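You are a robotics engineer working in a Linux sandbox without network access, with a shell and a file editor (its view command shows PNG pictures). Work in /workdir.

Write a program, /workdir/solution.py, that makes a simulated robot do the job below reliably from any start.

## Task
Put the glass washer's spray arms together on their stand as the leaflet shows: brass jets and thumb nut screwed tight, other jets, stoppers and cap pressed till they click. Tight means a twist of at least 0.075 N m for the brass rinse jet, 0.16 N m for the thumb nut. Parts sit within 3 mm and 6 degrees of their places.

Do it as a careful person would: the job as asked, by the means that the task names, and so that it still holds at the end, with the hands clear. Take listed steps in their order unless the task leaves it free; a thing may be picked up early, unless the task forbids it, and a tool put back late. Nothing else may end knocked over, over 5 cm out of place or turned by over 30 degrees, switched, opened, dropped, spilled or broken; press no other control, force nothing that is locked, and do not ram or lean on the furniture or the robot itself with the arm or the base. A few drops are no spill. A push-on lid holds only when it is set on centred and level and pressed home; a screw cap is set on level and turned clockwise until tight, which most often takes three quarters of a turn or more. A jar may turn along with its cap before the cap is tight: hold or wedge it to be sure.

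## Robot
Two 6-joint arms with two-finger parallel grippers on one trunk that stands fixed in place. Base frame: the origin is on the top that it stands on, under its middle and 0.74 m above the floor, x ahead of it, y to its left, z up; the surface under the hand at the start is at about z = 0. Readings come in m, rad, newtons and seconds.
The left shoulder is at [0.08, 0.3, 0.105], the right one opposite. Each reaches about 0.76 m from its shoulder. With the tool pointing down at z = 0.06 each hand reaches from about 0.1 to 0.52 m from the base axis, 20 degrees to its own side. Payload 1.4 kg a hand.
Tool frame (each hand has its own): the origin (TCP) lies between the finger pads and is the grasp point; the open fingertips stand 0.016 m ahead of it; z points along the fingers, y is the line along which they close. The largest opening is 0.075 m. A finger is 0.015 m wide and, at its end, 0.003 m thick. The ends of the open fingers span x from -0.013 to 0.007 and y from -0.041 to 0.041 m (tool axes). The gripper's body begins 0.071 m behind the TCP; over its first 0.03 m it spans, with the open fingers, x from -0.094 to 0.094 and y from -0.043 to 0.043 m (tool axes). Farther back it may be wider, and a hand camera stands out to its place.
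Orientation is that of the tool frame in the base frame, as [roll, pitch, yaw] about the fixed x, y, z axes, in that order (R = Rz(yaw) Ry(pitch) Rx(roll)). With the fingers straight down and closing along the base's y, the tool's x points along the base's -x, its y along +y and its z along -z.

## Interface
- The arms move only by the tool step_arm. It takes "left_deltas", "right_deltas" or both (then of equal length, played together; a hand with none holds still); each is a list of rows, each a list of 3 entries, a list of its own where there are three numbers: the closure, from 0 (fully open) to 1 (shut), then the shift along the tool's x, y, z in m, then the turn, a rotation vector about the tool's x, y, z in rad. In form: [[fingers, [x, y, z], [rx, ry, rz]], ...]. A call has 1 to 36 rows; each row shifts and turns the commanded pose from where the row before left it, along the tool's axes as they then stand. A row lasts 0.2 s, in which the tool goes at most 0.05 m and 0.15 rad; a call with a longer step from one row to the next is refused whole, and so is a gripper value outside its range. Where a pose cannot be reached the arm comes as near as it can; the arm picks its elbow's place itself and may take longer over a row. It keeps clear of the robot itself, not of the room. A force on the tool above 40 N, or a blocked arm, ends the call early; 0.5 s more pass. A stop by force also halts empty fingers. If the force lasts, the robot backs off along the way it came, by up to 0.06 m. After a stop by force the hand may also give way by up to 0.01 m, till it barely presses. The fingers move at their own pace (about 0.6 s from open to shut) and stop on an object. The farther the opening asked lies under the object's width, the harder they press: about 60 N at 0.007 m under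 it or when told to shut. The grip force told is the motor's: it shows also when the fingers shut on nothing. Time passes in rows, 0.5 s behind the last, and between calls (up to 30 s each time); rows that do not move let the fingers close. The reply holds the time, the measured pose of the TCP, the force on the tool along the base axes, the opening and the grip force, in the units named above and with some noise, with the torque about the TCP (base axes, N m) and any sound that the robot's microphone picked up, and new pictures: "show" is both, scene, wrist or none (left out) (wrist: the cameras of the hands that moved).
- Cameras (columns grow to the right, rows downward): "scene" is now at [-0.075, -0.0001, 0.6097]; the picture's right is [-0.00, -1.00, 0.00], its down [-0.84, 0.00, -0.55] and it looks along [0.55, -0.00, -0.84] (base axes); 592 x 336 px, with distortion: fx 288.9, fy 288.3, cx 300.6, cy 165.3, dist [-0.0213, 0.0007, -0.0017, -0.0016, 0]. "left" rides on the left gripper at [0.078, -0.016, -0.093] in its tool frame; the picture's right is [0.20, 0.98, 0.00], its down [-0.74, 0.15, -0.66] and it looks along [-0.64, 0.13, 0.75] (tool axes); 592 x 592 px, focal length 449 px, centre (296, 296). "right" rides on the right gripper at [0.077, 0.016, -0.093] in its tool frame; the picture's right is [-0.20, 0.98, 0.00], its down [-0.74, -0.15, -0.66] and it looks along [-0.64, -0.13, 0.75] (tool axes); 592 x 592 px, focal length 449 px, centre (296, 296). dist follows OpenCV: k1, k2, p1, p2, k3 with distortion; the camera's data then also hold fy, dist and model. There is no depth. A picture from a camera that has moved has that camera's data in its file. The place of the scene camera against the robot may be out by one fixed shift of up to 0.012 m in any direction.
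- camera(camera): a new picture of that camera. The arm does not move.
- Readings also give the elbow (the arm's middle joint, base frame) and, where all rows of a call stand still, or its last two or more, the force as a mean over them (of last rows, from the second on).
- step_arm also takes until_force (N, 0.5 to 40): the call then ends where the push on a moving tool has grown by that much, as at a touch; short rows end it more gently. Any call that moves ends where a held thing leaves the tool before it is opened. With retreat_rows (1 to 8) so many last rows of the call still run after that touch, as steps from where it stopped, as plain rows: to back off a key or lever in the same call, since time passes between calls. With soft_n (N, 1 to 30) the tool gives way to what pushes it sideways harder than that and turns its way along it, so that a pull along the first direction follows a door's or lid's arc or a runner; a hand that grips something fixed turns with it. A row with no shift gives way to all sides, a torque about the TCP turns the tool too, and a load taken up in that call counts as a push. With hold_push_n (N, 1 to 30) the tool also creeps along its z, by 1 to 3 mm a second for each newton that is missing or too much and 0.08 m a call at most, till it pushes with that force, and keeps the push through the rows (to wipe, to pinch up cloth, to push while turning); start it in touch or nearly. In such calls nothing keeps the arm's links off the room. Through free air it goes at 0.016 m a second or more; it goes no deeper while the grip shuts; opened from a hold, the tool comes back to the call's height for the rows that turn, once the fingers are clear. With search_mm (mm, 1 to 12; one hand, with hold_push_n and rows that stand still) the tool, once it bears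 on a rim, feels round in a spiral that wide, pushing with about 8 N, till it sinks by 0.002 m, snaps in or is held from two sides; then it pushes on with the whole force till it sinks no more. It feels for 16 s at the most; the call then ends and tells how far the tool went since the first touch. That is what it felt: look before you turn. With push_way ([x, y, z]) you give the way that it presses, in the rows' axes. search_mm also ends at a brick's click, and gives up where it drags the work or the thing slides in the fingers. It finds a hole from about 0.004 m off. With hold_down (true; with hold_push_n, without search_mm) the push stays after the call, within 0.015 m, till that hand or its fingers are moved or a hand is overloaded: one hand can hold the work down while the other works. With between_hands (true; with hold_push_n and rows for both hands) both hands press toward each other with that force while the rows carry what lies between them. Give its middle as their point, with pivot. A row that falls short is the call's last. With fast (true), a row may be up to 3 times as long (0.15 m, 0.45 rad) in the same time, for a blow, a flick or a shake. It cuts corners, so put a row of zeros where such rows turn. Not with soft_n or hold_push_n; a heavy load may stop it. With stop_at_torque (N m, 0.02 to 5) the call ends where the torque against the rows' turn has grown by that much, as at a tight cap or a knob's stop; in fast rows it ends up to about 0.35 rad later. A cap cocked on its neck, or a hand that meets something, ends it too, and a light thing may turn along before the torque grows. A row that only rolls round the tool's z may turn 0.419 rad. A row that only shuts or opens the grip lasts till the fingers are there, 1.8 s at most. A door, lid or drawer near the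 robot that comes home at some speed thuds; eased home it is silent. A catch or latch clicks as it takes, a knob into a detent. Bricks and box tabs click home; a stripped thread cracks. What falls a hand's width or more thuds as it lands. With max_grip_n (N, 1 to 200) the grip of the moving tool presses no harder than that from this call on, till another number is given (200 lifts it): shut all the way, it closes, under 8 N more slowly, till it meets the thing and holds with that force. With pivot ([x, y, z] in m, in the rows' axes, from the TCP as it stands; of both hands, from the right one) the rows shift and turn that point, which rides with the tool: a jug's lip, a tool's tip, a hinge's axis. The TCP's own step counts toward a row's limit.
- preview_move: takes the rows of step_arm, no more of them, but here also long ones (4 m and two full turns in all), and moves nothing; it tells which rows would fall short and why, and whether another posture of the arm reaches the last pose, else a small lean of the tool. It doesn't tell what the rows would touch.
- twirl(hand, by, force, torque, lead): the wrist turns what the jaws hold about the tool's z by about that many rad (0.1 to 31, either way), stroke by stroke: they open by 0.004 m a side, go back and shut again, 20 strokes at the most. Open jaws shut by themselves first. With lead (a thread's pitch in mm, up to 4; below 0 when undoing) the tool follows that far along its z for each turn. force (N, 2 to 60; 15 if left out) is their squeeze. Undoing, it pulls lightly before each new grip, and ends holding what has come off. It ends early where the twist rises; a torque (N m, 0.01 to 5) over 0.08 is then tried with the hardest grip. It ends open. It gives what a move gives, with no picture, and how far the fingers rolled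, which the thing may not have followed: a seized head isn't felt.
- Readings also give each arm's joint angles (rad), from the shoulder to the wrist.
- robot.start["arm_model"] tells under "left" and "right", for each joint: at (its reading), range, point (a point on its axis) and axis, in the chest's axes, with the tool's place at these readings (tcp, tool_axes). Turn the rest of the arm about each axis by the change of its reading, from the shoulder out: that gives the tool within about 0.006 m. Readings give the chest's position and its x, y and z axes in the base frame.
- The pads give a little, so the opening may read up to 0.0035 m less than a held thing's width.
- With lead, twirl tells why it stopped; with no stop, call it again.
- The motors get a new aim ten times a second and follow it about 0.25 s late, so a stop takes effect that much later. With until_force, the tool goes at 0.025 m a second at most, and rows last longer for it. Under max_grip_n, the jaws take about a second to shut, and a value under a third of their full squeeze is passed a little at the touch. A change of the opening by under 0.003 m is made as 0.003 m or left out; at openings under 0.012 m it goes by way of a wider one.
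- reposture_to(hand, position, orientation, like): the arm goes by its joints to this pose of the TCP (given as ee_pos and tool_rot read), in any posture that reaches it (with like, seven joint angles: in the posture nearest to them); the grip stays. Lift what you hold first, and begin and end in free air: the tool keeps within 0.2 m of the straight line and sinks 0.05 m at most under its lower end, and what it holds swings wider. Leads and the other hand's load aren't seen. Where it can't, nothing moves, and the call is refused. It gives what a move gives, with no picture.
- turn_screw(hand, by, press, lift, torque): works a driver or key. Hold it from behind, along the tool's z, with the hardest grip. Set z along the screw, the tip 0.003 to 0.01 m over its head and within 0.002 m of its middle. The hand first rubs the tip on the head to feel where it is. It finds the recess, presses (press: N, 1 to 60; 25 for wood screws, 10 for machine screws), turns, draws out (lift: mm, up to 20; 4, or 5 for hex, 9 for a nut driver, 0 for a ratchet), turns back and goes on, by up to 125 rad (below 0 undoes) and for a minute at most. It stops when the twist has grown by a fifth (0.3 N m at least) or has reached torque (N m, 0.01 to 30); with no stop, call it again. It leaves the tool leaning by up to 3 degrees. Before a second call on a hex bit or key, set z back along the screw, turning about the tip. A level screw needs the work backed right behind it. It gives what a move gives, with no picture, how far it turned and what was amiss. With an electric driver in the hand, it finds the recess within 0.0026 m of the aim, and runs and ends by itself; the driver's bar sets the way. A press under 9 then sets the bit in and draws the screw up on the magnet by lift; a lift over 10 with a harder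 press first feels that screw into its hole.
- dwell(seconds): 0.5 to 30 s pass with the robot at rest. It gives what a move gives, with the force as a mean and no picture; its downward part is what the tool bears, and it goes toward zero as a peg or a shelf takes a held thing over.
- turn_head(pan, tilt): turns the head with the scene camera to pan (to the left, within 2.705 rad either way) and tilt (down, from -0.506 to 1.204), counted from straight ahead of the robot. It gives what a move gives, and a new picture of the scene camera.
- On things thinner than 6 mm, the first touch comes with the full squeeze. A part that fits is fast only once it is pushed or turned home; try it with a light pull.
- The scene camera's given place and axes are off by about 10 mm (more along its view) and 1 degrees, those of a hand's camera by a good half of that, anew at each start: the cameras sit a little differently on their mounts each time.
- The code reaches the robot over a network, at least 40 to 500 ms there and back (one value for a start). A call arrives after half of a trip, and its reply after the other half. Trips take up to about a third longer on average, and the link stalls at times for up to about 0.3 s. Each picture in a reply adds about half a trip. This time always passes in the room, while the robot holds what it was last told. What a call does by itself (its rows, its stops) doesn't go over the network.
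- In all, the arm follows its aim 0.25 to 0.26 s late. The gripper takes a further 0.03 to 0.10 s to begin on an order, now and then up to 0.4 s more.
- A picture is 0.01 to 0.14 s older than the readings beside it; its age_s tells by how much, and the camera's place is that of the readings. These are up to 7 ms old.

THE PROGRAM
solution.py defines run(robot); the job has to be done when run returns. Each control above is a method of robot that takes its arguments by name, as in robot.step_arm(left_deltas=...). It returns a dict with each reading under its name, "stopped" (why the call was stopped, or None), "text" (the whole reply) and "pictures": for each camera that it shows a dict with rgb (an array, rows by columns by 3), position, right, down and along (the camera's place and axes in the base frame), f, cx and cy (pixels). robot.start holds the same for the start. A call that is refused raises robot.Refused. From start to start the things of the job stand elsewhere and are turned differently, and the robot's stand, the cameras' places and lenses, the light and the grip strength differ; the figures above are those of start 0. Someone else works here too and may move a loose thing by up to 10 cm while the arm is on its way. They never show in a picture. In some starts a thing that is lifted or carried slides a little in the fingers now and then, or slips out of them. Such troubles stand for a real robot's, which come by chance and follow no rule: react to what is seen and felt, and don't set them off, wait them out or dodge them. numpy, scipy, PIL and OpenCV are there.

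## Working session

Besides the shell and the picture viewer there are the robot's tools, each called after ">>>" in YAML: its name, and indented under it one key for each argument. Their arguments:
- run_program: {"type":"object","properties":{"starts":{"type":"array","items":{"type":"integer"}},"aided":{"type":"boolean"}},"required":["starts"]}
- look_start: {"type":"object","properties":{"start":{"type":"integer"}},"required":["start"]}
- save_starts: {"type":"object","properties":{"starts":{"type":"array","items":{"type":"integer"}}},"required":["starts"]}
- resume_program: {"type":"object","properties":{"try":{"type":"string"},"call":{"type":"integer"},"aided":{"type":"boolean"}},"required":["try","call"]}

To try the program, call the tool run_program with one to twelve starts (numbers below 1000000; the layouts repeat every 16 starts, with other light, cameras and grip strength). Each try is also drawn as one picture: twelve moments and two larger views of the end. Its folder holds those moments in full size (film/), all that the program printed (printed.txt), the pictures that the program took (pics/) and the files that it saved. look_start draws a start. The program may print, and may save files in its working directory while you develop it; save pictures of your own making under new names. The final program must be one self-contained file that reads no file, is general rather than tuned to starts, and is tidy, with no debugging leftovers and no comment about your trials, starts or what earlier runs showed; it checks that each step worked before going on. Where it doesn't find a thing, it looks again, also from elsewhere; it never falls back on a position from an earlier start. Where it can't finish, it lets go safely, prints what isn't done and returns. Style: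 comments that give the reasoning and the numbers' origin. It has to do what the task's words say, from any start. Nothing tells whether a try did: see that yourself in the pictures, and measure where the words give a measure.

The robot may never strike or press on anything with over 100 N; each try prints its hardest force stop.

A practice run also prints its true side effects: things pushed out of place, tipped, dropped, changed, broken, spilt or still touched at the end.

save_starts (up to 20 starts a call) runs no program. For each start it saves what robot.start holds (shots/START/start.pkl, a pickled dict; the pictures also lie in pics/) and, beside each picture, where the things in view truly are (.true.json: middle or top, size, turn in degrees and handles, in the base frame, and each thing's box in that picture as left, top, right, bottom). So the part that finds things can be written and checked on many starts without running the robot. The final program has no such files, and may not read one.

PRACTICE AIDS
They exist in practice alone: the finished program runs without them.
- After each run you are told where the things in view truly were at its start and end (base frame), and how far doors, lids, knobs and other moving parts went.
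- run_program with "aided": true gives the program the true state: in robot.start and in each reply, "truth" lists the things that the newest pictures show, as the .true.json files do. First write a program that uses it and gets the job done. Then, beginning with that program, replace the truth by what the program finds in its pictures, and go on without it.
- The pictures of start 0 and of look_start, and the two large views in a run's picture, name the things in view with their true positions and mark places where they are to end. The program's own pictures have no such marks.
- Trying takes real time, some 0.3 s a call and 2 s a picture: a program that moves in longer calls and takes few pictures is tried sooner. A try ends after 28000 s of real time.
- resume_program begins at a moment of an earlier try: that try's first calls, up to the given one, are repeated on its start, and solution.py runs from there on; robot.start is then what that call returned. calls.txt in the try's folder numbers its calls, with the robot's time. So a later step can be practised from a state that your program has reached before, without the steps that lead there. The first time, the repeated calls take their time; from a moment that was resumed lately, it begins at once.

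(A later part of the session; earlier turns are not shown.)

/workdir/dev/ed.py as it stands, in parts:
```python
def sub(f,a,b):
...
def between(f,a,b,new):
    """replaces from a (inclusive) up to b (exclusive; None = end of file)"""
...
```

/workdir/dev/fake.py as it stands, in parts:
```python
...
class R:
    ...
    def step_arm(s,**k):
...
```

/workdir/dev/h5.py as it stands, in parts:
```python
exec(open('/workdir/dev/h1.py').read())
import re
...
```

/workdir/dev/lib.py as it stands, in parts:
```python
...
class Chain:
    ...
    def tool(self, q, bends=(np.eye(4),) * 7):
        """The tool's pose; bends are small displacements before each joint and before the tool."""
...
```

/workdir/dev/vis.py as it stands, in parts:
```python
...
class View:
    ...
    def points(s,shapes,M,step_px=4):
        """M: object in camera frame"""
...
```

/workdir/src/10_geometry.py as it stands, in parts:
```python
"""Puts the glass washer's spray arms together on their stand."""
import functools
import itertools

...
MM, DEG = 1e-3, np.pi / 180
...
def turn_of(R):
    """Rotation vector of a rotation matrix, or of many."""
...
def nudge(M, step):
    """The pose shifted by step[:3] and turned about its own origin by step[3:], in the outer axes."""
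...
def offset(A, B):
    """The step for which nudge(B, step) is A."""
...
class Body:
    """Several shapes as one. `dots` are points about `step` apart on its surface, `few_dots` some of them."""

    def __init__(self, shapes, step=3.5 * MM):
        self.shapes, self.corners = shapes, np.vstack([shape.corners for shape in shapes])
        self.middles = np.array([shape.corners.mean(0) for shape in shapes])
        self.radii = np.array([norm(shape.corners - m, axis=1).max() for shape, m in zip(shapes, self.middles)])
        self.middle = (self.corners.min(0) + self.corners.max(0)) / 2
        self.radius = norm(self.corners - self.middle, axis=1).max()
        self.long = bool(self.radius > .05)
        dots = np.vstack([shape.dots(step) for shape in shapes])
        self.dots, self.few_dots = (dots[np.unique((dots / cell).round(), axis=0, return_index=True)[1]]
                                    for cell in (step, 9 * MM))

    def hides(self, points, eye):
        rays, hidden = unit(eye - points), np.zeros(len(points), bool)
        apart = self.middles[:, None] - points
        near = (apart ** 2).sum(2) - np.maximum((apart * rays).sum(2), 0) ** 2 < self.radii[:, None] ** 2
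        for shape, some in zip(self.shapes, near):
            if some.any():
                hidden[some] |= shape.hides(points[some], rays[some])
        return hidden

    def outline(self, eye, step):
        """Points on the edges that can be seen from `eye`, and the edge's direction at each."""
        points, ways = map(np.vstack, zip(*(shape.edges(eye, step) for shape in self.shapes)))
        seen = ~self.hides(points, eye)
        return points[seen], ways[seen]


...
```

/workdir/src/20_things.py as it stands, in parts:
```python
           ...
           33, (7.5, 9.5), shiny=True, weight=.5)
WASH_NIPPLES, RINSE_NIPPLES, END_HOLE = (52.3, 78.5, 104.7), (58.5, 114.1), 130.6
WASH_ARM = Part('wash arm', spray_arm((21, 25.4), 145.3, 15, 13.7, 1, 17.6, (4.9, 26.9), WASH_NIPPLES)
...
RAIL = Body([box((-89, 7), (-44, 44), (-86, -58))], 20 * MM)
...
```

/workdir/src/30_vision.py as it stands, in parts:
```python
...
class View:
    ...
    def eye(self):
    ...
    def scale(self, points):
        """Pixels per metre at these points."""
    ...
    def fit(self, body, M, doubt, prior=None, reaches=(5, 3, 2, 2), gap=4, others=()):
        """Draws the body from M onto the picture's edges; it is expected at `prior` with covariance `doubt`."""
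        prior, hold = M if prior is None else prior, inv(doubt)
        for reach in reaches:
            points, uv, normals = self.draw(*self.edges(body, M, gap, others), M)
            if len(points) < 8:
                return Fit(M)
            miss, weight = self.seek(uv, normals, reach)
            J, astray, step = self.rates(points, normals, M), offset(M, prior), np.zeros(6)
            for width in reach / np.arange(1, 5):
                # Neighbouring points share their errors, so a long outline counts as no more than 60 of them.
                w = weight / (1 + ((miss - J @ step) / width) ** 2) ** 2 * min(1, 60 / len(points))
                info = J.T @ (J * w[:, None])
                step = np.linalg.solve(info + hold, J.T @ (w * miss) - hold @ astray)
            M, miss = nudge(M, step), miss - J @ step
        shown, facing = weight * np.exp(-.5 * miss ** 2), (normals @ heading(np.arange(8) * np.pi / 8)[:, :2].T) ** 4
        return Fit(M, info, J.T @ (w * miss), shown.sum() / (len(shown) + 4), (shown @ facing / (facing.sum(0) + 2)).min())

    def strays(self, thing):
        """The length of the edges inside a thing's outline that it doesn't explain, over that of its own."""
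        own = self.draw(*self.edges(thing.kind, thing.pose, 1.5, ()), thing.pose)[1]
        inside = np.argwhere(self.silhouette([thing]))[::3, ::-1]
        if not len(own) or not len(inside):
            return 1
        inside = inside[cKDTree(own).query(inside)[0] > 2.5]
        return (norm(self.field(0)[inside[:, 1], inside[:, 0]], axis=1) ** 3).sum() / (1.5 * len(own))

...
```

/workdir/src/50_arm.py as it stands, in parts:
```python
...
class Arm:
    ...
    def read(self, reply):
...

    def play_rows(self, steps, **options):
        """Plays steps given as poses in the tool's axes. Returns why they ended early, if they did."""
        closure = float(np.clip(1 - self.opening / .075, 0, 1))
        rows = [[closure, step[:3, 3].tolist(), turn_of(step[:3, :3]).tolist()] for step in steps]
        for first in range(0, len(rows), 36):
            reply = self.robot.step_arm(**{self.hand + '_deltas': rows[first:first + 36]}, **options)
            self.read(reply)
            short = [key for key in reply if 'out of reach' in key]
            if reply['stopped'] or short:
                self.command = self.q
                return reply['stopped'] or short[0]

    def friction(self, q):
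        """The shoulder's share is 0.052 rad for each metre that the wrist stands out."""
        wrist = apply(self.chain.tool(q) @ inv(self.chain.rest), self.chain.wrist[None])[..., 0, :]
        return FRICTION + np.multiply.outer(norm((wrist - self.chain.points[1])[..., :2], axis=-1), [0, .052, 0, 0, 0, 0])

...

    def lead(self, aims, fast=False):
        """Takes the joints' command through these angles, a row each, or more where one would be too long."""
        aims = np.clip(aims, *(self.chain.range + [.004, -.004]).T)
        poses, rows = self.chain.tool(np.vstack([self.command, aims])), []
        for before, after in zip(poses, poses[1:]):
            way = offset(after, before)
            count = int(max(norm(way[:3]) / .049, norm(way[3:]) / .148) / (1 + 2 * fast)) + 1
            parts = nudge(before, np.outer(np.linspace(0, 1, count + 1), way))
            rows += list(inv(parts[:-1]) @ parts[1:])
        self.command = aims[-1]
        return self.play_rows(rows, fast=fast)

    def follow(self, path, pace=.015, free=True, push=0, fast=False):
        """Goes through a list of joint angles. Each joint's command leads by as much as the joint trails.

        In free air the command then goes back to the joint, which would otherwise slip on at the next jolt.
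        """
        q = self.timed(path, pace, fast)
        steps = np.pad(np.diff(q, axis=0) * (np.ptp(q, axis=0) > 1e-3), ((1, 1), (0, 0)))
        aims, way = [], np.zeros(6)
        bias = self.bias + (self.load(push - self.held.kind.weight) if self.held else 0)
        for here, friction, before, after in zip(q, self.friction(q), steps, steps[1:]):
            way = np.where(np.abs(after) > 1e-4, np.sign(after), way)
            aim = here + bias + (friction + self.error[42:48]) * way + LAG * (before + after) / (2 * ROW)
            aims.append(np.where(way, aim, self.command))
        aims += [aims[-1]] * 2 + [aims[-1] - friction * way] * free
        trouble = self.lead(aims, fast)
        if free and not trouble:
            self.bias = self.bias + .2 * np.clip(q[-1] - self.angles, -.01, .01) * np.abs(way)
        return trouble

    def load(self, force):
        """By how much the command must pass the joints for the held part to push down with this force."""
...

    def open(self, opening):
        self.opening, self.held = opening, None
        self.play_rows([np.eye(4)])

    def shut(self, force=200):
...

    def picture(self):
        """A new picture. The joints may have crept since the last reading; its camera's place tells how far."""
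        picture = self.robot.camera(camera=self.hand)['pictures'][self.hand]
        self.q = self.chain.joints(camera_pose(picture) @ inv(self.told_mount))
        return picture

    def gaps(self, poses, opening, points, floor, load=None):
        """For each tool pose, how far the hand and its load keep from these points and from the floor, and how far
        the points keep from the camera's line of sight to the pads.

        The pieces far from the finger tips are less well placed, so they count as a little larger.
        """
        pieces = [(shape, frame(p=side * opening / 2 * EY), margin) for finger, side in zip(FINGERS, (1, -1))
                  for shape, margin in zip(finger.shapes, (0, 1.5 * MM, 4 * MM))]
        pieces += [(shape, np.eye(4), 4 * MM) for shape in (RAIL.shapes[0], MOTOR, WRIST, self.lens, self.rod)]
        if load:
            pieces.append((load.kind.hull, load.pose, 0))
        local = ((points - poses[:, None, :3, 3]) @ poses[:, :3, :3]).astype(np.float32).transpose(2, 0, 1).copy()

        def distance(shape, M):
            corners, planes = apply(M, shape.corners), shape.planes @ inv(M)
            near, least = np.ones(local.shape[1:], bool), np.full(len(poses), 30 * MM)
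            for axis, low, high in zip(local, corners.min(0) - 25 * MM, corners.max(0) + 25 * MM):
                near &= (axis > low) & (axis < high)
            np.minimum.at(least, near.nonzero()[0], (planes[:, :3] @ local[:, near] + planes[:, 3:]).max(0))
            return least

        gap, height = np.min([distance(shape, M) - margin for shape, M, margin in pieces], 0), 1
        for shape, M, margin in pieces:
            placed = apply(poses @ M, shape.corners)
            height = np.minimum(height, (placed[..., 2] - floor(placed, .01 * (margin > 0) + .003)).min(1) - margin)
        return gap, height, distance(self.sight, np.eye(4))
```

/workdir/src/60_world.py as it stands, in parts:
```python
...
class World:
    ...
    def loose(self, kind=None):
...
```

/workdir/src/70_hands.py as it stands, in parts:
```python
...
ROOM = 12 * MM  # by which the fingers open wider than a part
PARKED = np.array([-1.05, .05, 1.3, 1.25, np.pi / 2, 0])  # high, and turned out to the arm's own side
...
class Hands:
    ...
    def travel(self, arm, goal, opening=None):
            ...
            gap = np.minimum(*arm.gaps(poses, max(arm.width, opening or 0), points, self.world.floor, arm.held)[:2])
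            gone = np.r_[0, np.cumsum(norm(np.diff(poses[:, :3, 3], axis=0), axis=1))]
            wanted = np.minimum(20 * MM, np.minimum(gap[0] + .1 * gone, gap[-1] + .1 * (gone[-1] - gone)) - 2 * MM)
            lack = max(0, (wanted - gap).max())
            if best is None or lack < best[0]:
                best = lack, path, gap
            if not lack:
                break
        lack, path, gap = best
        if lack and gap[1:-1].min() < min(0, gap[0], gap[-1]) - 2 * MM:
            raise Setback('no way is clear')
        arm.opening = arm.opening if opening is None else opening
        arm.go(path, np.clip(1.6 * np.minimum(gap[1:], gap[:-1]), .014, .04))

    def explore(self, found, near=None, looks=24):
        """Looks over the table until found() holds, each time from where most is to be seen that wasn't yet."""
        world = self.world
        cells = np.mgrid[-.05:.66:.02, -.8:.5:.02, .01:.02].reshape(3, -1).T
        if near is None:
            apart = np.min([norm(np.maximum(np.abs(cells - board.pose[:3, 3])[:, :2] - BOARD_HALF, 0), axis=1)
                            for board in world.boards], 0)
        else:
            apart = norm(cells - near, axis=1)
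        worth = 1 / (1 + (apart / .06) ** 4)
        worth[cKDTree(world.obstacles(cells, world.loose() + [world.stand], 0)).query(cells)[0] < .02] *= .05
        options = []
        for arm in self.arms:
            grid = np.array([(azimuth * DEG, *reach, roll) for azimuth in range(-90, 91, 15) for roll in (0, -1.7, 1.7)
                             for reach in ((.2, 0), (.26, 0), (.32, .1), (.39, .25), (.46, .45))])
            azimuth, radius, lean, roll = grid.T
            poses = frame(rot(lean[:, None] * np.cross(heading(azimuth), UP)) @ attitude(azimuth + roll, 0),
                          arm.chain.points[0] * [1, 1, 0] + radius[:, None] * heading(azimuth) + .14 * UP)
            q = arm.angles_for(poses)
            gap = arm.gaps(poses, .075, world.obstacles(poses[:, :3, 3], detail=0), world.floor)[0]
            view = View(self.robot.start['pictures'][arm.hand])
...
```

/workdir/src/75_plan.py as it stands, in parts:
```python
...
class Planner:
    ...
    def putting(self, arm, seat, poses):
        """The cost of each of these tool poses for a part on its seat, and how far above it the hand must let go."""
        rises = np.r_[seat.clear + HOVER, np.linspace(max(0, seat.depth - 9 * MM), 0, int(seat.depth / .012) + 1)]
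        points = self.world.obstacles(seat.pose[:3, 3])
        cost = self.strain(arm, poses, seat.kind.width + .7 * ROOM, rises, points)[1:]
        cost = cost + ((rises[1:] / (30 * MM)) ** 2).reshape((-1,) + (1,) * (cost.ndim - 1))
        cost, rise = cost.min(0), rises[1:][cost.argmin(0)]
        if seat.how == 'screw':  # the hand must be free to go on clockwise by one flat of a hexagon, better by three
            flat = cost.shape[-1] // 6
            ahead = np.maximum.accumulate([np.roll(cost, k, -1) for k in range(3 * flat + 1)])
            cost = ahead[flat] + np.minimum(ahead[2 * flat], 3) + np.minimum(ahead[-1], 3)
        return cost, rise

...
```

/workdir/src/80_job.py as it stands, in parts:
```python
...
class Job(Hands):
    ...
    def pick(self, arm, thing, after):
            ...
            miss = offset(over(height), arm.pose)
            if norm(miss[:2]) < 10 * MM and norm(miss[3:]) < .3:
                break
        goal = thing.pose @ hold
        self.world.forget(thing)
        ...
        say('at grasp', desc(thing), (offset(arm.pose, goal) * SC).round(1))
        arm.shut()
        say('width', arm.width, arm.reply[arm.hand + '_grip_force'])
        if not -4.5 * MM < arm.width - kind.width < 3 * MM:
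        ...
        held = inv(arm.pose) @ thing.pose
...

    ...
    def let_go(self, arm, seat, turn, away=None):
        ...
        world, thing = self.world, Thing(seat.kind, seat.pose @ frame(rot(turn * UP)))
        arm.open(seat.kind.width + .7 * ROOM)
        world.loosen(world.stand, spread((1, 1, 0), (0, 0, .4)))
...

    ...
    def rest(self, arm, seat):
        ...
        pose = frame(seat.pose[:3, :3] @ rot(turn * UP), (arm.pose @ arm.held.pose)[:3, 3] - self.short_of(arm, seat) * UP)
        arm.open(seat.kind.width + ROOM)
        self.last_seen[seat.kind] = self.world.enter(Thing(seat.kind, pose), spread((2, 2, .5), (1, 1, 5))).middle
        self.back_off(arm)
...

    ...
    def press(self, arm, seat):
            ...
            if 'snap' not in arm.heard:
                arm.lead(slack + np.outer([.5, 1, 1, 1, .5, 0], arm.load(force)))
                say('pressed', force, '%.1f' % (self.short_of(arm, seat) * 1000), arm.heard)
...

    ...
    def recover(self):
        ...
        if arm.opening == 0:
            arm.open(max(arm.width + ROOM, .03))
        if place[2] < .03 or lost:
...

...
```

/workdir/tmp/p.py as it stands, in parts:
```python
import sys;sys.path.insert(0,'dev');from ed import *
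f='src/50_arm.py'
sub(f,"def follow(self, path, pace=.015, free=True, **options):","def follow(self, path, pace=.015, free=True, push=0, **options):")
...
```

```bash
cd /workdir && cat > /tmp/p3.py <<'E'
import sys;sys.path.insert(0,'/workdir/dev')
from ed import *
A='src/50_arm.py';W='src/60_world.py';H='src/70_hands.py';P='src/75_plan.py';J='src/80_job.py';V='src/30_vision.py'
between(A,'    def play_rows(self','    def friction(self','''    def row(self, step=np.eye(4)):
        return [float(np.clip(1 - self.opening / .075, 0, 1)), step[:3, 3].tolist(), turn_of(step[:3, :3]).tolist()]

    def rows_through(self, aims, fast=False):
        """Rows that take the joints' command through these angles, one each, or more where one would be too long."""
        aims = np.clip(aims, *(self.chain.range + [.004, -.004]).T)
        poses, rows = self.chain.tool(np.vstack([self.command, aims])), []
        for before, after in zip(poses, poses[1:]):
            way = offset(after, before)
            count = int(max(norm(way[:3]) / .049, norm(way[3:]) / .148) / (1 + 2 * fast)) + 1
            parts = nudge(before, np.outer(np.linspace(0, 1, count + 1), way))
            rows += map(self.row, inv(parts[:-1]) @ parts[1:])
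        self.command = aims[-1]
        return rows

    def play_rows(self, rows, **options):
        """Returns why the rows ended early, if they did. The command is then where the joints are."""
        for first in range(0, len(rows), 36):
            reply = self.robot.step_arm(**{self.hand + '_deltas': rows[first:first + 36]}, **options)
            self.read(reply)
            short = [key for key in reply if 'out of reach' in key]
            if reply['stopped'] or short:
                self.command = self.q
                if short:  # nothing tells where that left the command, but a move to the present pose resets it
                    with contextlib.suppress(self.robot.Refused):
                        self.read(self.robot.reposture_to(self.hand, reply[self.hand + '_ee_pos'], reply[self.hand + '_tool_rot'],
                                                          reply[self.hand + '_joint angles']))
                return reply['stopped'] or short[0]

''')
sub(A,'''self.robot.reposture_to(self.hand, reply[self.hand + '_ee_pos'], reply[self.hand + '_tool_rot'],
                                                          reply[self.hand + '_joint angles']))''','''self.robot.reposture_to(
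                            hand=self.hand, position=reply[self.hand + '_ee_pos'],
                            orientation=reply[self.hand + '_tool_rot'], like=reply[self.hand + '_joint angles']))''')
between(A,'    def lead(self','    def follow(self','')
sub(A,"trouble = self.lead(aims, fast)","trouble = self.play_rows(self.rows_through(aims, fast), fast=fast)")
between(A,'    def open(self','    def picture(self','''    def grip(self, opening, force=200):
        """Opens or shuts the fingers, after taking off any push that the arm would then give in to."""
        strained = np.abs(self.command - self.bias - self.q).max() > .015
        rows = self.rows_through([self.q + self.bias] * 2) if strained else []
        self.opening, self.held = opening, None if opening else self.held
        self.play_rows(rows + [self.row()], max_grip_n=force)

    def let_go(self, room):
        self.grip(min(self.width + room, .075))

''')
sub(A,'''        gap, height = np.min([distance(shape, M) - margin for shape, M, margin in pieces], 0), 1
''','''        gap, height = np.min([distance(shape, M) - margin for shape, M, margin in pieces], 0), 1
        # The robot refuses poses that have the middle of the gripper's rail within 135 mm of the arm's own foot.
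        gap = np.minimum(gap, norm((poses @ np.r_[RAIL.middle, 1])[:, :2] - self.chain.points[0, :2], axis=1) - .136)
''')
sub('src/10_geometry.py',"import functools\n","import contextlib\nimport functools\n")
sub(J,"        arm.shut()\n","        arm.grip(0)\n")
sub(J,"arm.open(seat.kind.width + .7 * ROOM)","arm.let_go(.8 * ROOM)")
sub(J,'''        arm.open(seat.kind.width + ROOM)
        self.last''','''        arm.let_go(ROOM)
        self.last''')
sub(J,"arm.open(max(arm.width + ROOM, .03))","arm.let_go(2 * ROOM)")
sub(J,"arm.lead(slack + np.outer([.5, 1, 1, 1, .5, 0], arm.load(force)))","arm.play_rows(arm.rows_through(slack + np.outer([.5, 1, 1, 1, .5, 0], arm.load(force))))")
sub(P,"cost = ahead[flat] + np.minimum(ahead[2 * flat], 3) + np.minimum(ahead[-1], 3)","cost = np.min([ahead[flat] + 4, ahead[2 * flat] + 1, ahead[-1]], 0)")
sub(H,'''        lack, path, gap = best
        if lack and gap[1:-1].min() < min(0, gap[0], gap[-1]) - 2 * MM:
''','''        lack, path, gap = best
        if lack and gap[1:-1].min() < min(0, gap[0], gap[-1]) - 2 * MM and not arm.held and goal is not PARKED:
''')
sub(H,'''        worth = 1 / (1 + (apart / .06) ** 4)
''','''        worth = 1 / (1 + (apart / .06) ** 4)
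        for thing in world.loose():  # what only the scene camera has seen may well be something else
            worth[norm(cells - thing.middle, axis=1) < .02] += 20 * (near is None and not thing.score)
''')
sub('src/10_geometry.py','''    """Several shapes as one. `dots` are points about `step` apart on its surface, `few_dots` some of them."""
''','''    """Several shapes as one. `dots` are points about `step` apart on its surface, `few_dots` some of them."""

    ribs = 0  # by how much the true outline waves about that of the shapes
''')
sub('src/20_things.py',"WASH_NIPPLES, RINSE","NUT.ribs = .5 * MM\nWASH_NIPPLES, RINSE")
sub(V,"        shown, facing = weight * np.exp(-.5 * miss ** 2), (normals","        shown = weight ** (.5 if body.ribs else 1) * np.exp(-.5 * (miss / np.hypot(1, body.ribs * self.scale(points))) ** 2)\n        facing = (normals")
sub(V,'''        inside = inside[cKDTree(own).query(inside)[0] > 2.5]
''','''        inside = inside[cKDTree(own).query(inside)[0] > 2.5 + 2 * thing.kind.ribs * self.scale(thing.middle)]
''')
E
python3 /tmp/p3.py && ./build.sh && cat dev/e2.py dev/e3.py; python3 - <<'E'
import cv2,glob
f=[x for x in sorted(glob.glob('/workdir/runs/023_start0/pics/*.png'))];print(f[-8:])
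im=cv2.imread('/workdir/runs/023_start0/v402.jpg')[520:720,290:500];im2=cv2.imread('/workdir/runs/023_start0/v374.jpg')[490:690,100:310]
import numpy as np;cv2.imwrite('/workdir/tmp/a.jpg',cv2.resize(np.hstack([im,im2]),None,fx=3,fy=3,interpolation=cv2.INTER_CUBIC))
E
```

```text
# replays a run's log through perception
from d3 import *
import os
def desc(t): return '%s(%d,%d,%d t%d s%.2f)'%(t.kind.name,*t.middle*1000,tilt(t),t.score)
def replay(f,n_cal=6,verbose=os.environ.get('V')):
    s,L=pickle.load(open(f+'/log.pkl','rb'));st=int(f.split('start')[1])%16
    arms={h:Arm(Fake(s),h) for h in('right','left')};w=World(list(arms.values()));k=0;out=[]
    for i,(n,kw,r) in enumerate(L):
        if n=='turn_head': pic=r['pictures']['scene'];w.locate_furniture(pic)
        elif n=='step_arm':
            for h in arms:
                if h+'_deltas' in kw: arms[h].read(r)
        elif n=='camera':
            h=kw['camera'];a=arms[h];p=r['pictures'][h];a.q=a.chain.joints(camera_pose(p)@inv(a.told_mount));t0=time.time();b=set(w.things)
            v=w.take_in(a,p);k+=1;t1=time.time()
            if k==n_cal: w.glance(pic);report(st,w)
            elif k>n_cal: w.search(v,v.eye,1);out.append(overlay(v,[x for x in v.fits if x in w.slots],.8,flip=True))
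            if verbose and k>=n_cal: print(i+1,h[0],'%.1f %.1f'%(t1-t0,time.time()-t1),''.join(' +'+desc(t) for t in w.things if t not in b)+''.join(' -'+desc(t) for t in b if t not in w.slots))
    print('cpu %.0f'%time.process_time(),end=' ');report(st,w);mont(out[:16],4,f'tmp/s{st}.png')
if __name__=='__main__':
    for f in sys.argv[1:]: replay(f)
# per-hypothesis study at truth places
from e2 import *
import copy
def views(f,n_cal=6):
    s,L=pickle.load(open(f+'/log.pkl','rb'));st=int(f.split('start')[1])%16
    arms={h:Arm(Fake(s),h) for h in('right','left')};w=World(list(arms.values()));k=0
    for i,(n,kw,r) in enumerate(L):
        if n=='turn_head': pic=r['pictures']['scene'];w.locate_furniture(pic)
        elif n=='step_arm':
            for h in arms:
                if h+'_deltas' in kw: arms[h].read(r)
        elif n=='camera':
            h=kw['camera'];a=arms[h];p=r['pictures'][h];a.q=a.chain.joints(camera_pose(p)@inv(a.told_mount))
            v=w.take_in(a,p);k+=1
            if k>n_cal: yield st,i+1,w,v
def truths(st,w):
    for k,t in TR.items():
        if k[0]==st and k[1] in NAME:
            b,n=(w.boards[0],'arm board') if k[2][1]>0 else (w.boards[1],'jet board')
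            c0=np.array([x[2] for x in TR if x[0]==st and x[1]==n][0]);c0[2]=0
            yield NAME[k[1]],apply(b.pose,np.array(k[2])-c0),t['tilt']
if __name__=='__main__':
  out=[]
  for f in sys.argv[2:]:
    for st,i,w,v in views(f):
        S=w.seeds(v,.3)
        for kind,c,tl in truths(st,w):
            if not eval(sys.argv[1]) or not v.shows(c+kind.dots-kind.middle).mean()>.95 or v.scale(c)<1300: continue
            if len(S) and norm(v.project(S)-v.project(c),axis=1).min()<25: c=S[norm(v.project(S)-v.project(c),axis=1).argmin()]
            uv=v.project(c);res=[]
            for m,M,d in sorted(w.rough_fits(kind,v,uv),key=lambda e:-e[0])[:5]:
                fit=v.find(kind,M,d+spread((.2,.2,1.5),.6),3);res.append((fit.merit,Thing(kind,fit.pose),fit))
            res.sort(key=lambda e:-e[0]);t=res[0][1];dots=t.dots;dots=dots[v.shows(dots)&~t.hides(dots+unit(v.eye-dots)*MM,v.eye)]
            dots=dots[np.argsort(norm(v.project(dots)-v.project(t.middle),axis=1))[:len(dots)*2//3]];col=np.median(sample(v.colours,v.project(dots)),0);r=int(v.scale(c)*(kind.radius+.004));x,y=uv.astype(int)
            if min(x,y,592-x,592-y)<r: continue
            k=100/r;b=(x-r,y-r,x+r,y+r);A=overlay(v,[],k,box=b,flip=True)[:198,:198];B=overlay(v,[t],k,box=b,flip=True,gap=2)[:198,:198];im=np.vstack([A,B,np.zeros((50,A.shape[1],3),np.uint8)])
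            cv2.putText(im,'%d/%d t%d %s'%(st,i,tl,col.round(2)),(0,412),0,.36,(255,255,255));cv2.putText(im,' '.join('%d:%.2f'%(tilt(x[1]),x[0]) for x in res[:3]),(0,434),0,.42,(0,255,255));out.append((res[0][0]-max([x[0] for x in res if abs(tilt(x[1])-tl)>40]+[0]) if abs(tilt(t)-tl)<40 else -1-(tl>5),im)) if tl<5 else out.append((-.5,im))
  print(len(out));mont([x[1] for x in sorted(out,key=lambda x:x[0])[:27]],9,'tmp/m1.png')
['/workdir/runs/023_start0/pics/458_scene.png', '/workdir/runs/023_start0/pics/460_right.png', '/workdir/runs/023_start0/pics/462_right.png', '/workdir/runs/023_start0/pics/464_right.png', '/workdir/runs/023_start0/pics/466_right.png', '/workdir/runs/023_start0/pics/468_right.png', '/workdir/runs/023_start0/pics/470_right.png', '/workdir/runs/023_start0/pics/472_right.png']
```

View /workdir/tmp/a.jpg

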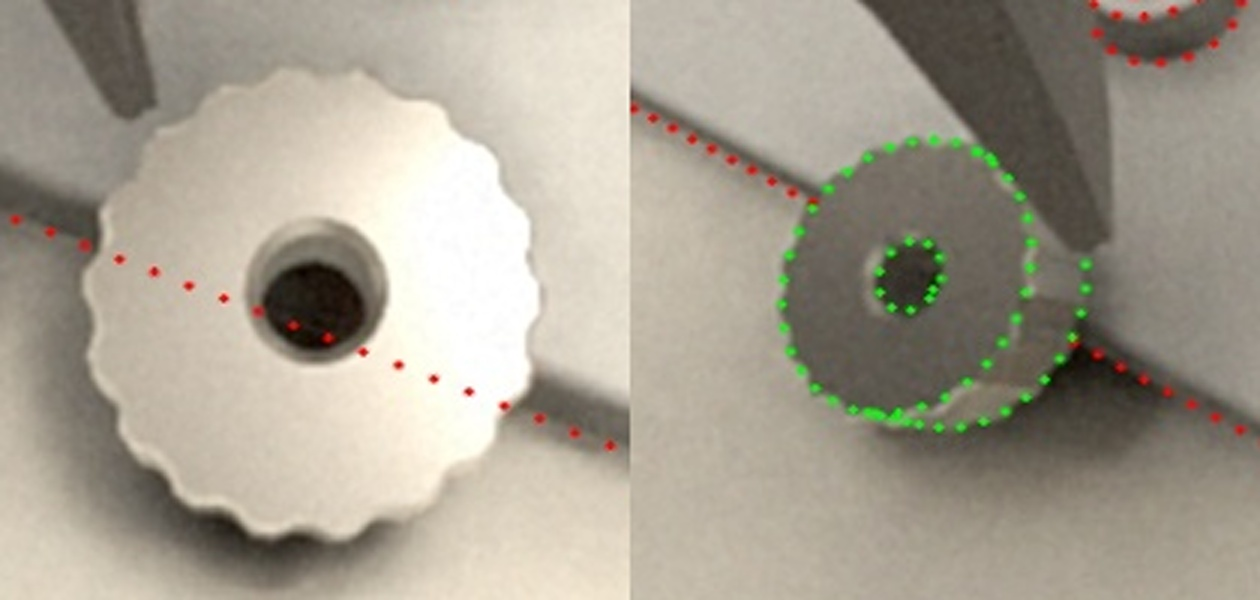

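```bash
cd /workdir; wc -l src/*; cat src/80_job.py
```

```text
  248 src/10_geometry.py
  122 src/20_things.py
  195 src/30_vision.py
   67 src/40_chain.py
  259 src/50_arm.py
  386 src/60_world.py
  169 src/70_hands.py
  120 src/75_plan.py
  287 src/80_job.py
 1853 total


# ---------------------------------------------------------------- the job

class Unfinished(Exception):
    """A part could not be put in its place."""


class Job(Hands):
    def __init__(self, robot):
        super().__init__(robot)
        self.planner = self.trying = self.stuck = None
        self.last_seen = {}

    def grasp_for(self, arm, thing, after):
        """The best tool pose on a part, given what each hold costs later. The present attitude is a little preferred."""
        poses = thing.pose @ holds(thing.kind)[2]
        cost = self.planner.taking(arm, thing) + after + .4 * norm(offset(poses, arm.pose)[..., 3:], axis=-1)
        if not np.isfinite(cost.min()):
            raise Setback(f'no hold on the {thing.kind.name} will do')
        best = np.unravel_index(cost.argmin(), cost.shape)
        self.trying = arm, poses[best]
        return holds(thing.kind)[2][best]

    def look_at(self, arm, thing):
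        """The part as it turns out to lie in a new picture."""
        view = self.look(arm, thing.middle)
        found = [other for other in self.world.loose(thing.kind) if norm(other.middle - thing.middle) < .025
                 and other in view.fits and view.fits[other].score > (.33 if other.kind.long else .42)]
        if not found:
            if thing in self.world.slots:
                self.world.forget(thing)
            self.trying = None
            raise Setback(f'no {thing.kind.name} lies there')
        found = min(found, key=lambda other: norm(other.middle - thing.middle))
        if found is not thing and found.pose[:3, 2] @ thing.pose[:3, 2] < .95:
            self.trying = None
            raise Setback(f'the {thing.kind.name} lies otherwise')
        return found

    def pick(self, arm, thing, after):
        kind = thing.kind

        def over(height):
            """The grasp, raised till the pads are that far above the part, or above the spindle that it is on."""
            top = thing.dots[norm(thing.dots - thing.middle, axis=1) < .03, 2].max()
            if self.on_spindle(thing.pose):
                top, height = SPINDLE_TOP * MM, height / 2
            return raised(thing.pose @ hold, top + height - apply(thing.pose @ hold, PAD)[2])

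        hold, self.last_seen[kind] = self.grasp_for(arm, thing, after), thing.middle
        for height in .03, .022, .022:
            self.travel(arm, over(height), kind.width + ROOM)
            say('arrived', (offset(arm.pose, over(height)) * SC).round(1))
            thing = self.look_at(arm, thing)
            hold = self.grasp_for(arm, thing, after)
            miss = offset(over(height), arm.pose)
            if norm(miss[:2]) < 10 * MM and norm(miss[3:]) < .3:
                break
        goal = thing.pose @ hold
        self.world.forget(thing)
        arm.move(over(.013), raised(goal, .5 * MM), pace=.01)
        arm.settle(apply(goal, PAD), PAD, 2.2 * MM, 1.5 * MM)
        say('at grasp', desc(thing), (offset(arm.pose, goal) * SC).round(1))
        arm.grip(0)
        say('width', arm.width, arm.reply[arm.hand + '_grip_force'])
        if not -4.5 * MM < arm.width - kind.width < 3 * MM:
            raise Setback(f'the fingers missed the {kind.name}')
        # The pads centre the part and turn its axis square to them.
        held = inv(arm.pose) @ thing.pose
        square = rot(np.cross(held[:3, 2], unit(held[:3, 2] * [1, 0, 1]))) @ held[:3, :3]
        arm.held = Thing(kind, frame(square, apply(held, kind.grips[0] * UP) * [1, 0, 1] - kind.grips[0] * square[:, 2]))
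        arm.held.doubt = spread((1, .15, 1), (.7, 3, 1 if kind.long else 8))

    def fetch(self, seat):
        """Picks up a part for this seat, and returns where to put it next."""
        known = functools.partial(self.world.loose, seat.kind)
        if not known():
            self.survey()
        if not known() and seat.kind in self.last_seen:
            self.explore(known, self.last_seen[seat.kind], 6)
        if not known() and not self.explore(known):
            raise Setback(f'no {seat.kind.name} is to be seen')
        things, self.stuck = [self.stuck] if self.stuck in known() else known(), None
        try:
            thing, arm, after, goal = self.planner.choose(things, seat)
        except Setback:  # they, or what seems to be in the way, may have been seen wrongly
            for thing in things:
                self.explore(lambda: False, thing.middle, 2)
            raise
        say('plan', desc(thing), arm.hand, goal.how)
        self.pick(arm, thing, after)
        return goal

    def aim(self, arm, seat, turn, rise):
        """The tool pose that has the held part this far above its seat, turned so about its axis."""
        return raised(seat.pose @ frame(rot(np.multiply.outer(turn, UP))), rise) @ inv(arm.held.pose)

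    def short_of(self, arm, seat):
        """How far the held part still is above its seat."""
        return (arm.pose @ arm.held.pose - seat.pose)[2, 3]

    def best_turn(self, arm, seat):
        """The cost of putting the held part on this seat, its turn there, and the height at which to let go."""
        turns = np.array([0, np.pi]) if seat.kind.long else np.arange(48) * 7.5 * DEG
        cost, rises = self.planner.putting(arm, seat, self.aim(arm, seat, turns, 0))
        return cost.min(), turns[cost.argmin()], rises[cost.argmin()]

    def bring(self, arm, seat):
        """Brings the held part over its seat. Returns its turn there and the height at which to let go."""
        for surveyed in False, True:
            cost, turn, rise = self.best_turn(arm, seat)
            if not np.isfinite(cost):
                raise Setback('this hold will not do')
            self.trying = arm, self.aim(arm, seat, turn, 0)
            self.travel(arm, self.aim(arm, seat, turn, seat.clear + HOVER))
            say('arrived', (offset(arm.pose, self.aim(arm, seat, turn, seat.clear + HOVER)) * SC).round(1), 'cost %.2f rise %d' % (cost, rise * 1000))
            fits = self.look(arm).fits
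            if surveyed or seat.how == 'rest' or any(fits[host].score > .38 and fits[host].all_round > .15
                                                     for host in (self.world.stand, seat.host) if host in fits):
                return turn, rise
            self.survey()

    def thread_in(self, arm, seat, turn, rise, push=0):
        """Lines the held part up just over its seat and lowers it till it is that far above it."""
        gap = 3 * MM
        heights = np.array([seat.clear + 5 * MM] * (seat.clear > seat.depth) + [seat.depth + gap])
        arm.move(*self.aim(arm, seat, np.full(len(heights), turn), heights), pace=.008)
        for _ in range(3):
            # The shoulder alone closes the gap, on a slightly slanting arc.
            point = arm.held.pose[:3, 3]
            rate = (lever(arm.pose[:3, :3] @ point) @ arm.chain.rates(arm.q)[1])[:3, 1]
            arm.settle(apply(seat.pose, seat.depth * UP) + rate / rate[2] * gap, point, .75 * MM, 1.5 * MM)
            self.look(arm)
            miss = apply(arm.pose, arm.held.pose[:3, 3]) - apply(seat.pose, seat.depth * UP)
            say('miss', (miss - rate / rate[2] * miss[2])[:2] * 1000, '%.1f' % (miss[2] * 1000))
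            if norm(miss - rate / rate[2] * miss[2]) < 1.1 * MM:
                break
        inside = arm.angles - np.eye(6)[1] * (miss[2] + 2 * MM) / rate[2]
        arm.go([inside, *arm.way(arm.pose_at(inside), self.aim(arm, seat, turn, rise))], .005, free=False, push=push)
        say('down', (offset(arm.pose, self.aim(arm, seat, turn, 0)) * SC).round(1))

    def let_go(self, arm, seat, turn, away=None):
        """Leaves the part on its seat, and checks that it isn't caught higher up."""
        world, thing = self.world, Thing(seat.kind, seat.pose @ frame(rot(turn * UP)))
        arm.let_go(.8 * ROOM)
        world.loosen(world.stand, spread((1, 1, 0), (0, 0, .4)))
        world.attach(thing, seat.host, spread((.3, .3, 1), (.4, .4, .6)))
        self.back_off(arm, away)
        view = self.look(arm)
        score = view.fits[thing].score if thing in view.fits else 0
        say('placed', 'z %.1f' % (1000 * (inv(world.stand.pose) @ thing.pose)[2, 3]), '%.2f' % score)
        if seat.how == 'slip':
            doubt, others = spread((.7, .7, 2), 2), world.in_front(view, thing.middle, seat.kind.radius, thing)
            fit = max((view.find(seat.kind, raised(thing.pose, height), doubt, 4, others)
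                       for height in np.arange(5 * MM, seat.depth + 4 * MM, 5 * MM)), key=lambda fit: fit.score)
            say('higher', '%.1f %.2f' % (1000 * (fit.pose - seat.pose)[2, 3], fit.score))
            if fit.score > max(score + .15, .5) and (fit.pose - seat.pose)[2, 3] > 3 * MM:
                world.forget(thing)
                self.stuck = world.enter(Thing(seat.kind, fit.pose), doubt)
                raise Setback(f'the {seat.kind.name} is caught above its place')
        return thing

    @staticmethod
    def back_off(arm, away=None):
        """Takes the open hand straight up from a part, as far as the arm can."""
        path = arm.angles_for(raised(arm.pose, np.linspace(0, .025, 6)[1:]) if away is None else
                              nudge(arm.pose, np.outer(np.linspace(0, 1, 12)[1:], offset(away, arm.pose))))
        path = path[np.cumprod(arm.chain.slack(path) > .012) > 0]
        if len(path):
            arm.follow(path)

    def rest(self, arm, seat):
        """Sets the part down on the table, to be taken anew."""
        turn, _ = self.bring(arm, seat)
        arm.move(self.aim(arm, seat, turn, 0), pace=.005, free=False, push=2)
        say('down', (offset(arm.pose, self.aim(arm, seat, turn, 0)) * SC).round(1))
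        pose = frame(seat.pose[:3, :3] @ rot(turn * UP), (arm.pose @ arm.held.pose)[:3, 3] - self.short_of(arm, seat) * UP)
        arm.let_go(ROOM)
        self.last_seen[seat.kind] = self.world.enter(Thing(seat.kind, pose), spread((2, 2, .5), (1, 1, 5))).middle
        self.back_off(arm)
        self.look(arm, pose[:3, 3])

    def slip(self, arm, seat):
        """Slips the part over the spindle, whose shoulder is the narrow place."""
        turn, rise = self.bring(arm, seat)
        top = arm.pose
        self.thread_in(arm, seat, turn, max(rise, seat.depth - 9 * MM))
        if self.short_of(arm, seat) > seat.depth - 4 * MM:
            raise Setback(f'the {seat.kind.name} does not go over the spindle')
        if self.short_of(arm, seat) > rise + 3 * MM:
            arm.move(self.aim(arm, seat, turn, rise), pace=.008, free=False)
            say('down', (offset(arm.pose, self.aim(arm, seat, turn, 0)) * SC).round(1))
        return self.let_go(arm, seat, turn, raised(top, -5 * MM))

    def press(self, arm, seat):
        """Presses the part home, harder each time up to the 30 N that a push fit may need, till it clicks."""
        turn, _ = self.bring(arm, seat)
        arm.heard = ''
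        self.thread_in(arm, seat, turn, 0)
        if self.short_of(arm, seat) > seat.depth - 4 * MM and not arm.heard:
            raise Setback(f'the {seat.kind.name} does not go in')
        slack = arm.command
        for force in 22, 30, 36:
            if 'snap' not in arm.heard:
                arm.play_rows(arm.rows_through(slack + np.outer([.5, 1, 1, 1, .5, 0], arm.load(force))))
                say('pressed', force, '%.1f' % (self.short_of(arm, seat) * 1000), arm.heard)
        if 'snap' not in arm.heard:
            raise Setback(f'the {seat.kind.name} does not click')
        return self.let_go(arm, seat, turn)

    def screw(self, arm, seat):
        turn, _ = self.bring(arm, seat)
        self.thread_in(arm, seat, turn, seat.depth - 5 * MM, 4)
        self.dbg = seat, turn
        save(self, 'screw ' + seat.kind.name)
        return self.tighten(arm, seat, turn)

    def tighten(self, arm, seat, turn):
        held, flat = arm.held, np.pi / 3
        held.pose[:2, 3] -= apply(held.pose, seat.kind.grips[0] * UP)[:2] * 0
        free = self.planner.sweep(arm, seat, self.aim(arm, seat, turn - np.arange(13) * flat / 4, 2 * MM))
        sweep = max(1, (free - 1) // 4) * flat
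        # Later holds have the same lean, but lie in the middle of the pads.
        R = held.pose[:3, :3]
        start = raised(seat.pose @ frame(rot(turn * UP)), 2.5 * MM) @ inv(frame(R, PAD * [0, 0, 1] - R @ (7.5 * MM * UP)))

        def turned(pose, first, last):
            turns = np.linspace(first, last, int(abs(last - first) / .1) + 2)[1:]
            return arm.angles_for(seat.pose @ frame(rot(np.outer(-turns, UP))) @ inv(seat.pose) @ pose)

        for stroke in range(12):
            arm.shut(10)
            arm.held, pose, widths = held, arm.pose, [arm.width]
            stops = [0, sweep] if stroke * sweep < 3.5 * np.pi else [0, sweep - .7, sweep - .35, sweep]
            for first, last in zip(stops, stops[1:]):
                arm.go(turned(pose, first, last), .04, free=False, push=4)
                widths.append(arm.width)
                say('turned', stroke, (offset(arm.pose @ held.pose, seat.pose) * SC).round(1), 'T', arm.torque, arm.width, arm.reply[arm.hand + '_grip_force'], 'e', ((arm.command - arm.q) * 1000).round(0))
            if max(widths - np.minimum.accumulate(widths)) > .7 * MM:
                return self.let_go(arm, seat, turn)
            arm.open(seat.kind.width + ROOM)
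            arm.go(turned(start, sweep, 0), .04, fast=True)
            say('back', (offset(arm.pose, start) * SC).round(1))
            arm.settle(apply(start, PAD), PAD, 1.5 * MM, 1.5 * MM)
            held.pose = inv(arm.pose) @ raised(seat.pose @ frame(rot(turn * UP)), 2.5 * MM)
        raise Unfinished('screw')

    def recover(self):
        """Keeps a part that is still held. An empty hand opens, backs off and looks what has become of its part."""
        arm = self.busy
        if self.trying:
            self.planner.failures.append(self.trying)
        if arm.held and arm.width > arm.held.kind.width - 6 * MM:
            return
        lost, place = arm.held, apply(arm.pose, PAD)
        if arm.opening == 0:
            arm.let_go(2 * ROOM)
        if place[2] < .03 or lost:
            self.back_off(arm)
        self.look(arm, place, 1)
        if lost:
            self.last_seen[lost.kind] = place * [1, 1, 0]
            self.survey()

    def mount(self, seat):
        """Gets one part onto this seat, by way of rests if need be. A hold that fails three times is given up."""
        for _ in range(20):
            try:
                self.trying = None
                if not self.busy.held:
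                    goal, tries = self.fetch(seat), 0
                tries += 1
                if tries > 3:
                    goal = self.rest_for(self.busy)
                thing = getattr(self, goal.how)(self.busy, goal)
                if goal is seat:
                    return thing
            except Setback as trouble:
                say('SETBACK', trouble)
                self.recover()
        raise Unfinished(seat.kind.name)

    def rest_for(self, arm):
        """The rest that suits the present hold best; an upright one is preferred."""
        rests = self.planner.rests(arm.held.kind)
        return min(rests, key=lambda rest: self.best_turn(arm, rest)[0] + 2 * (rest is not rests[0]))
```

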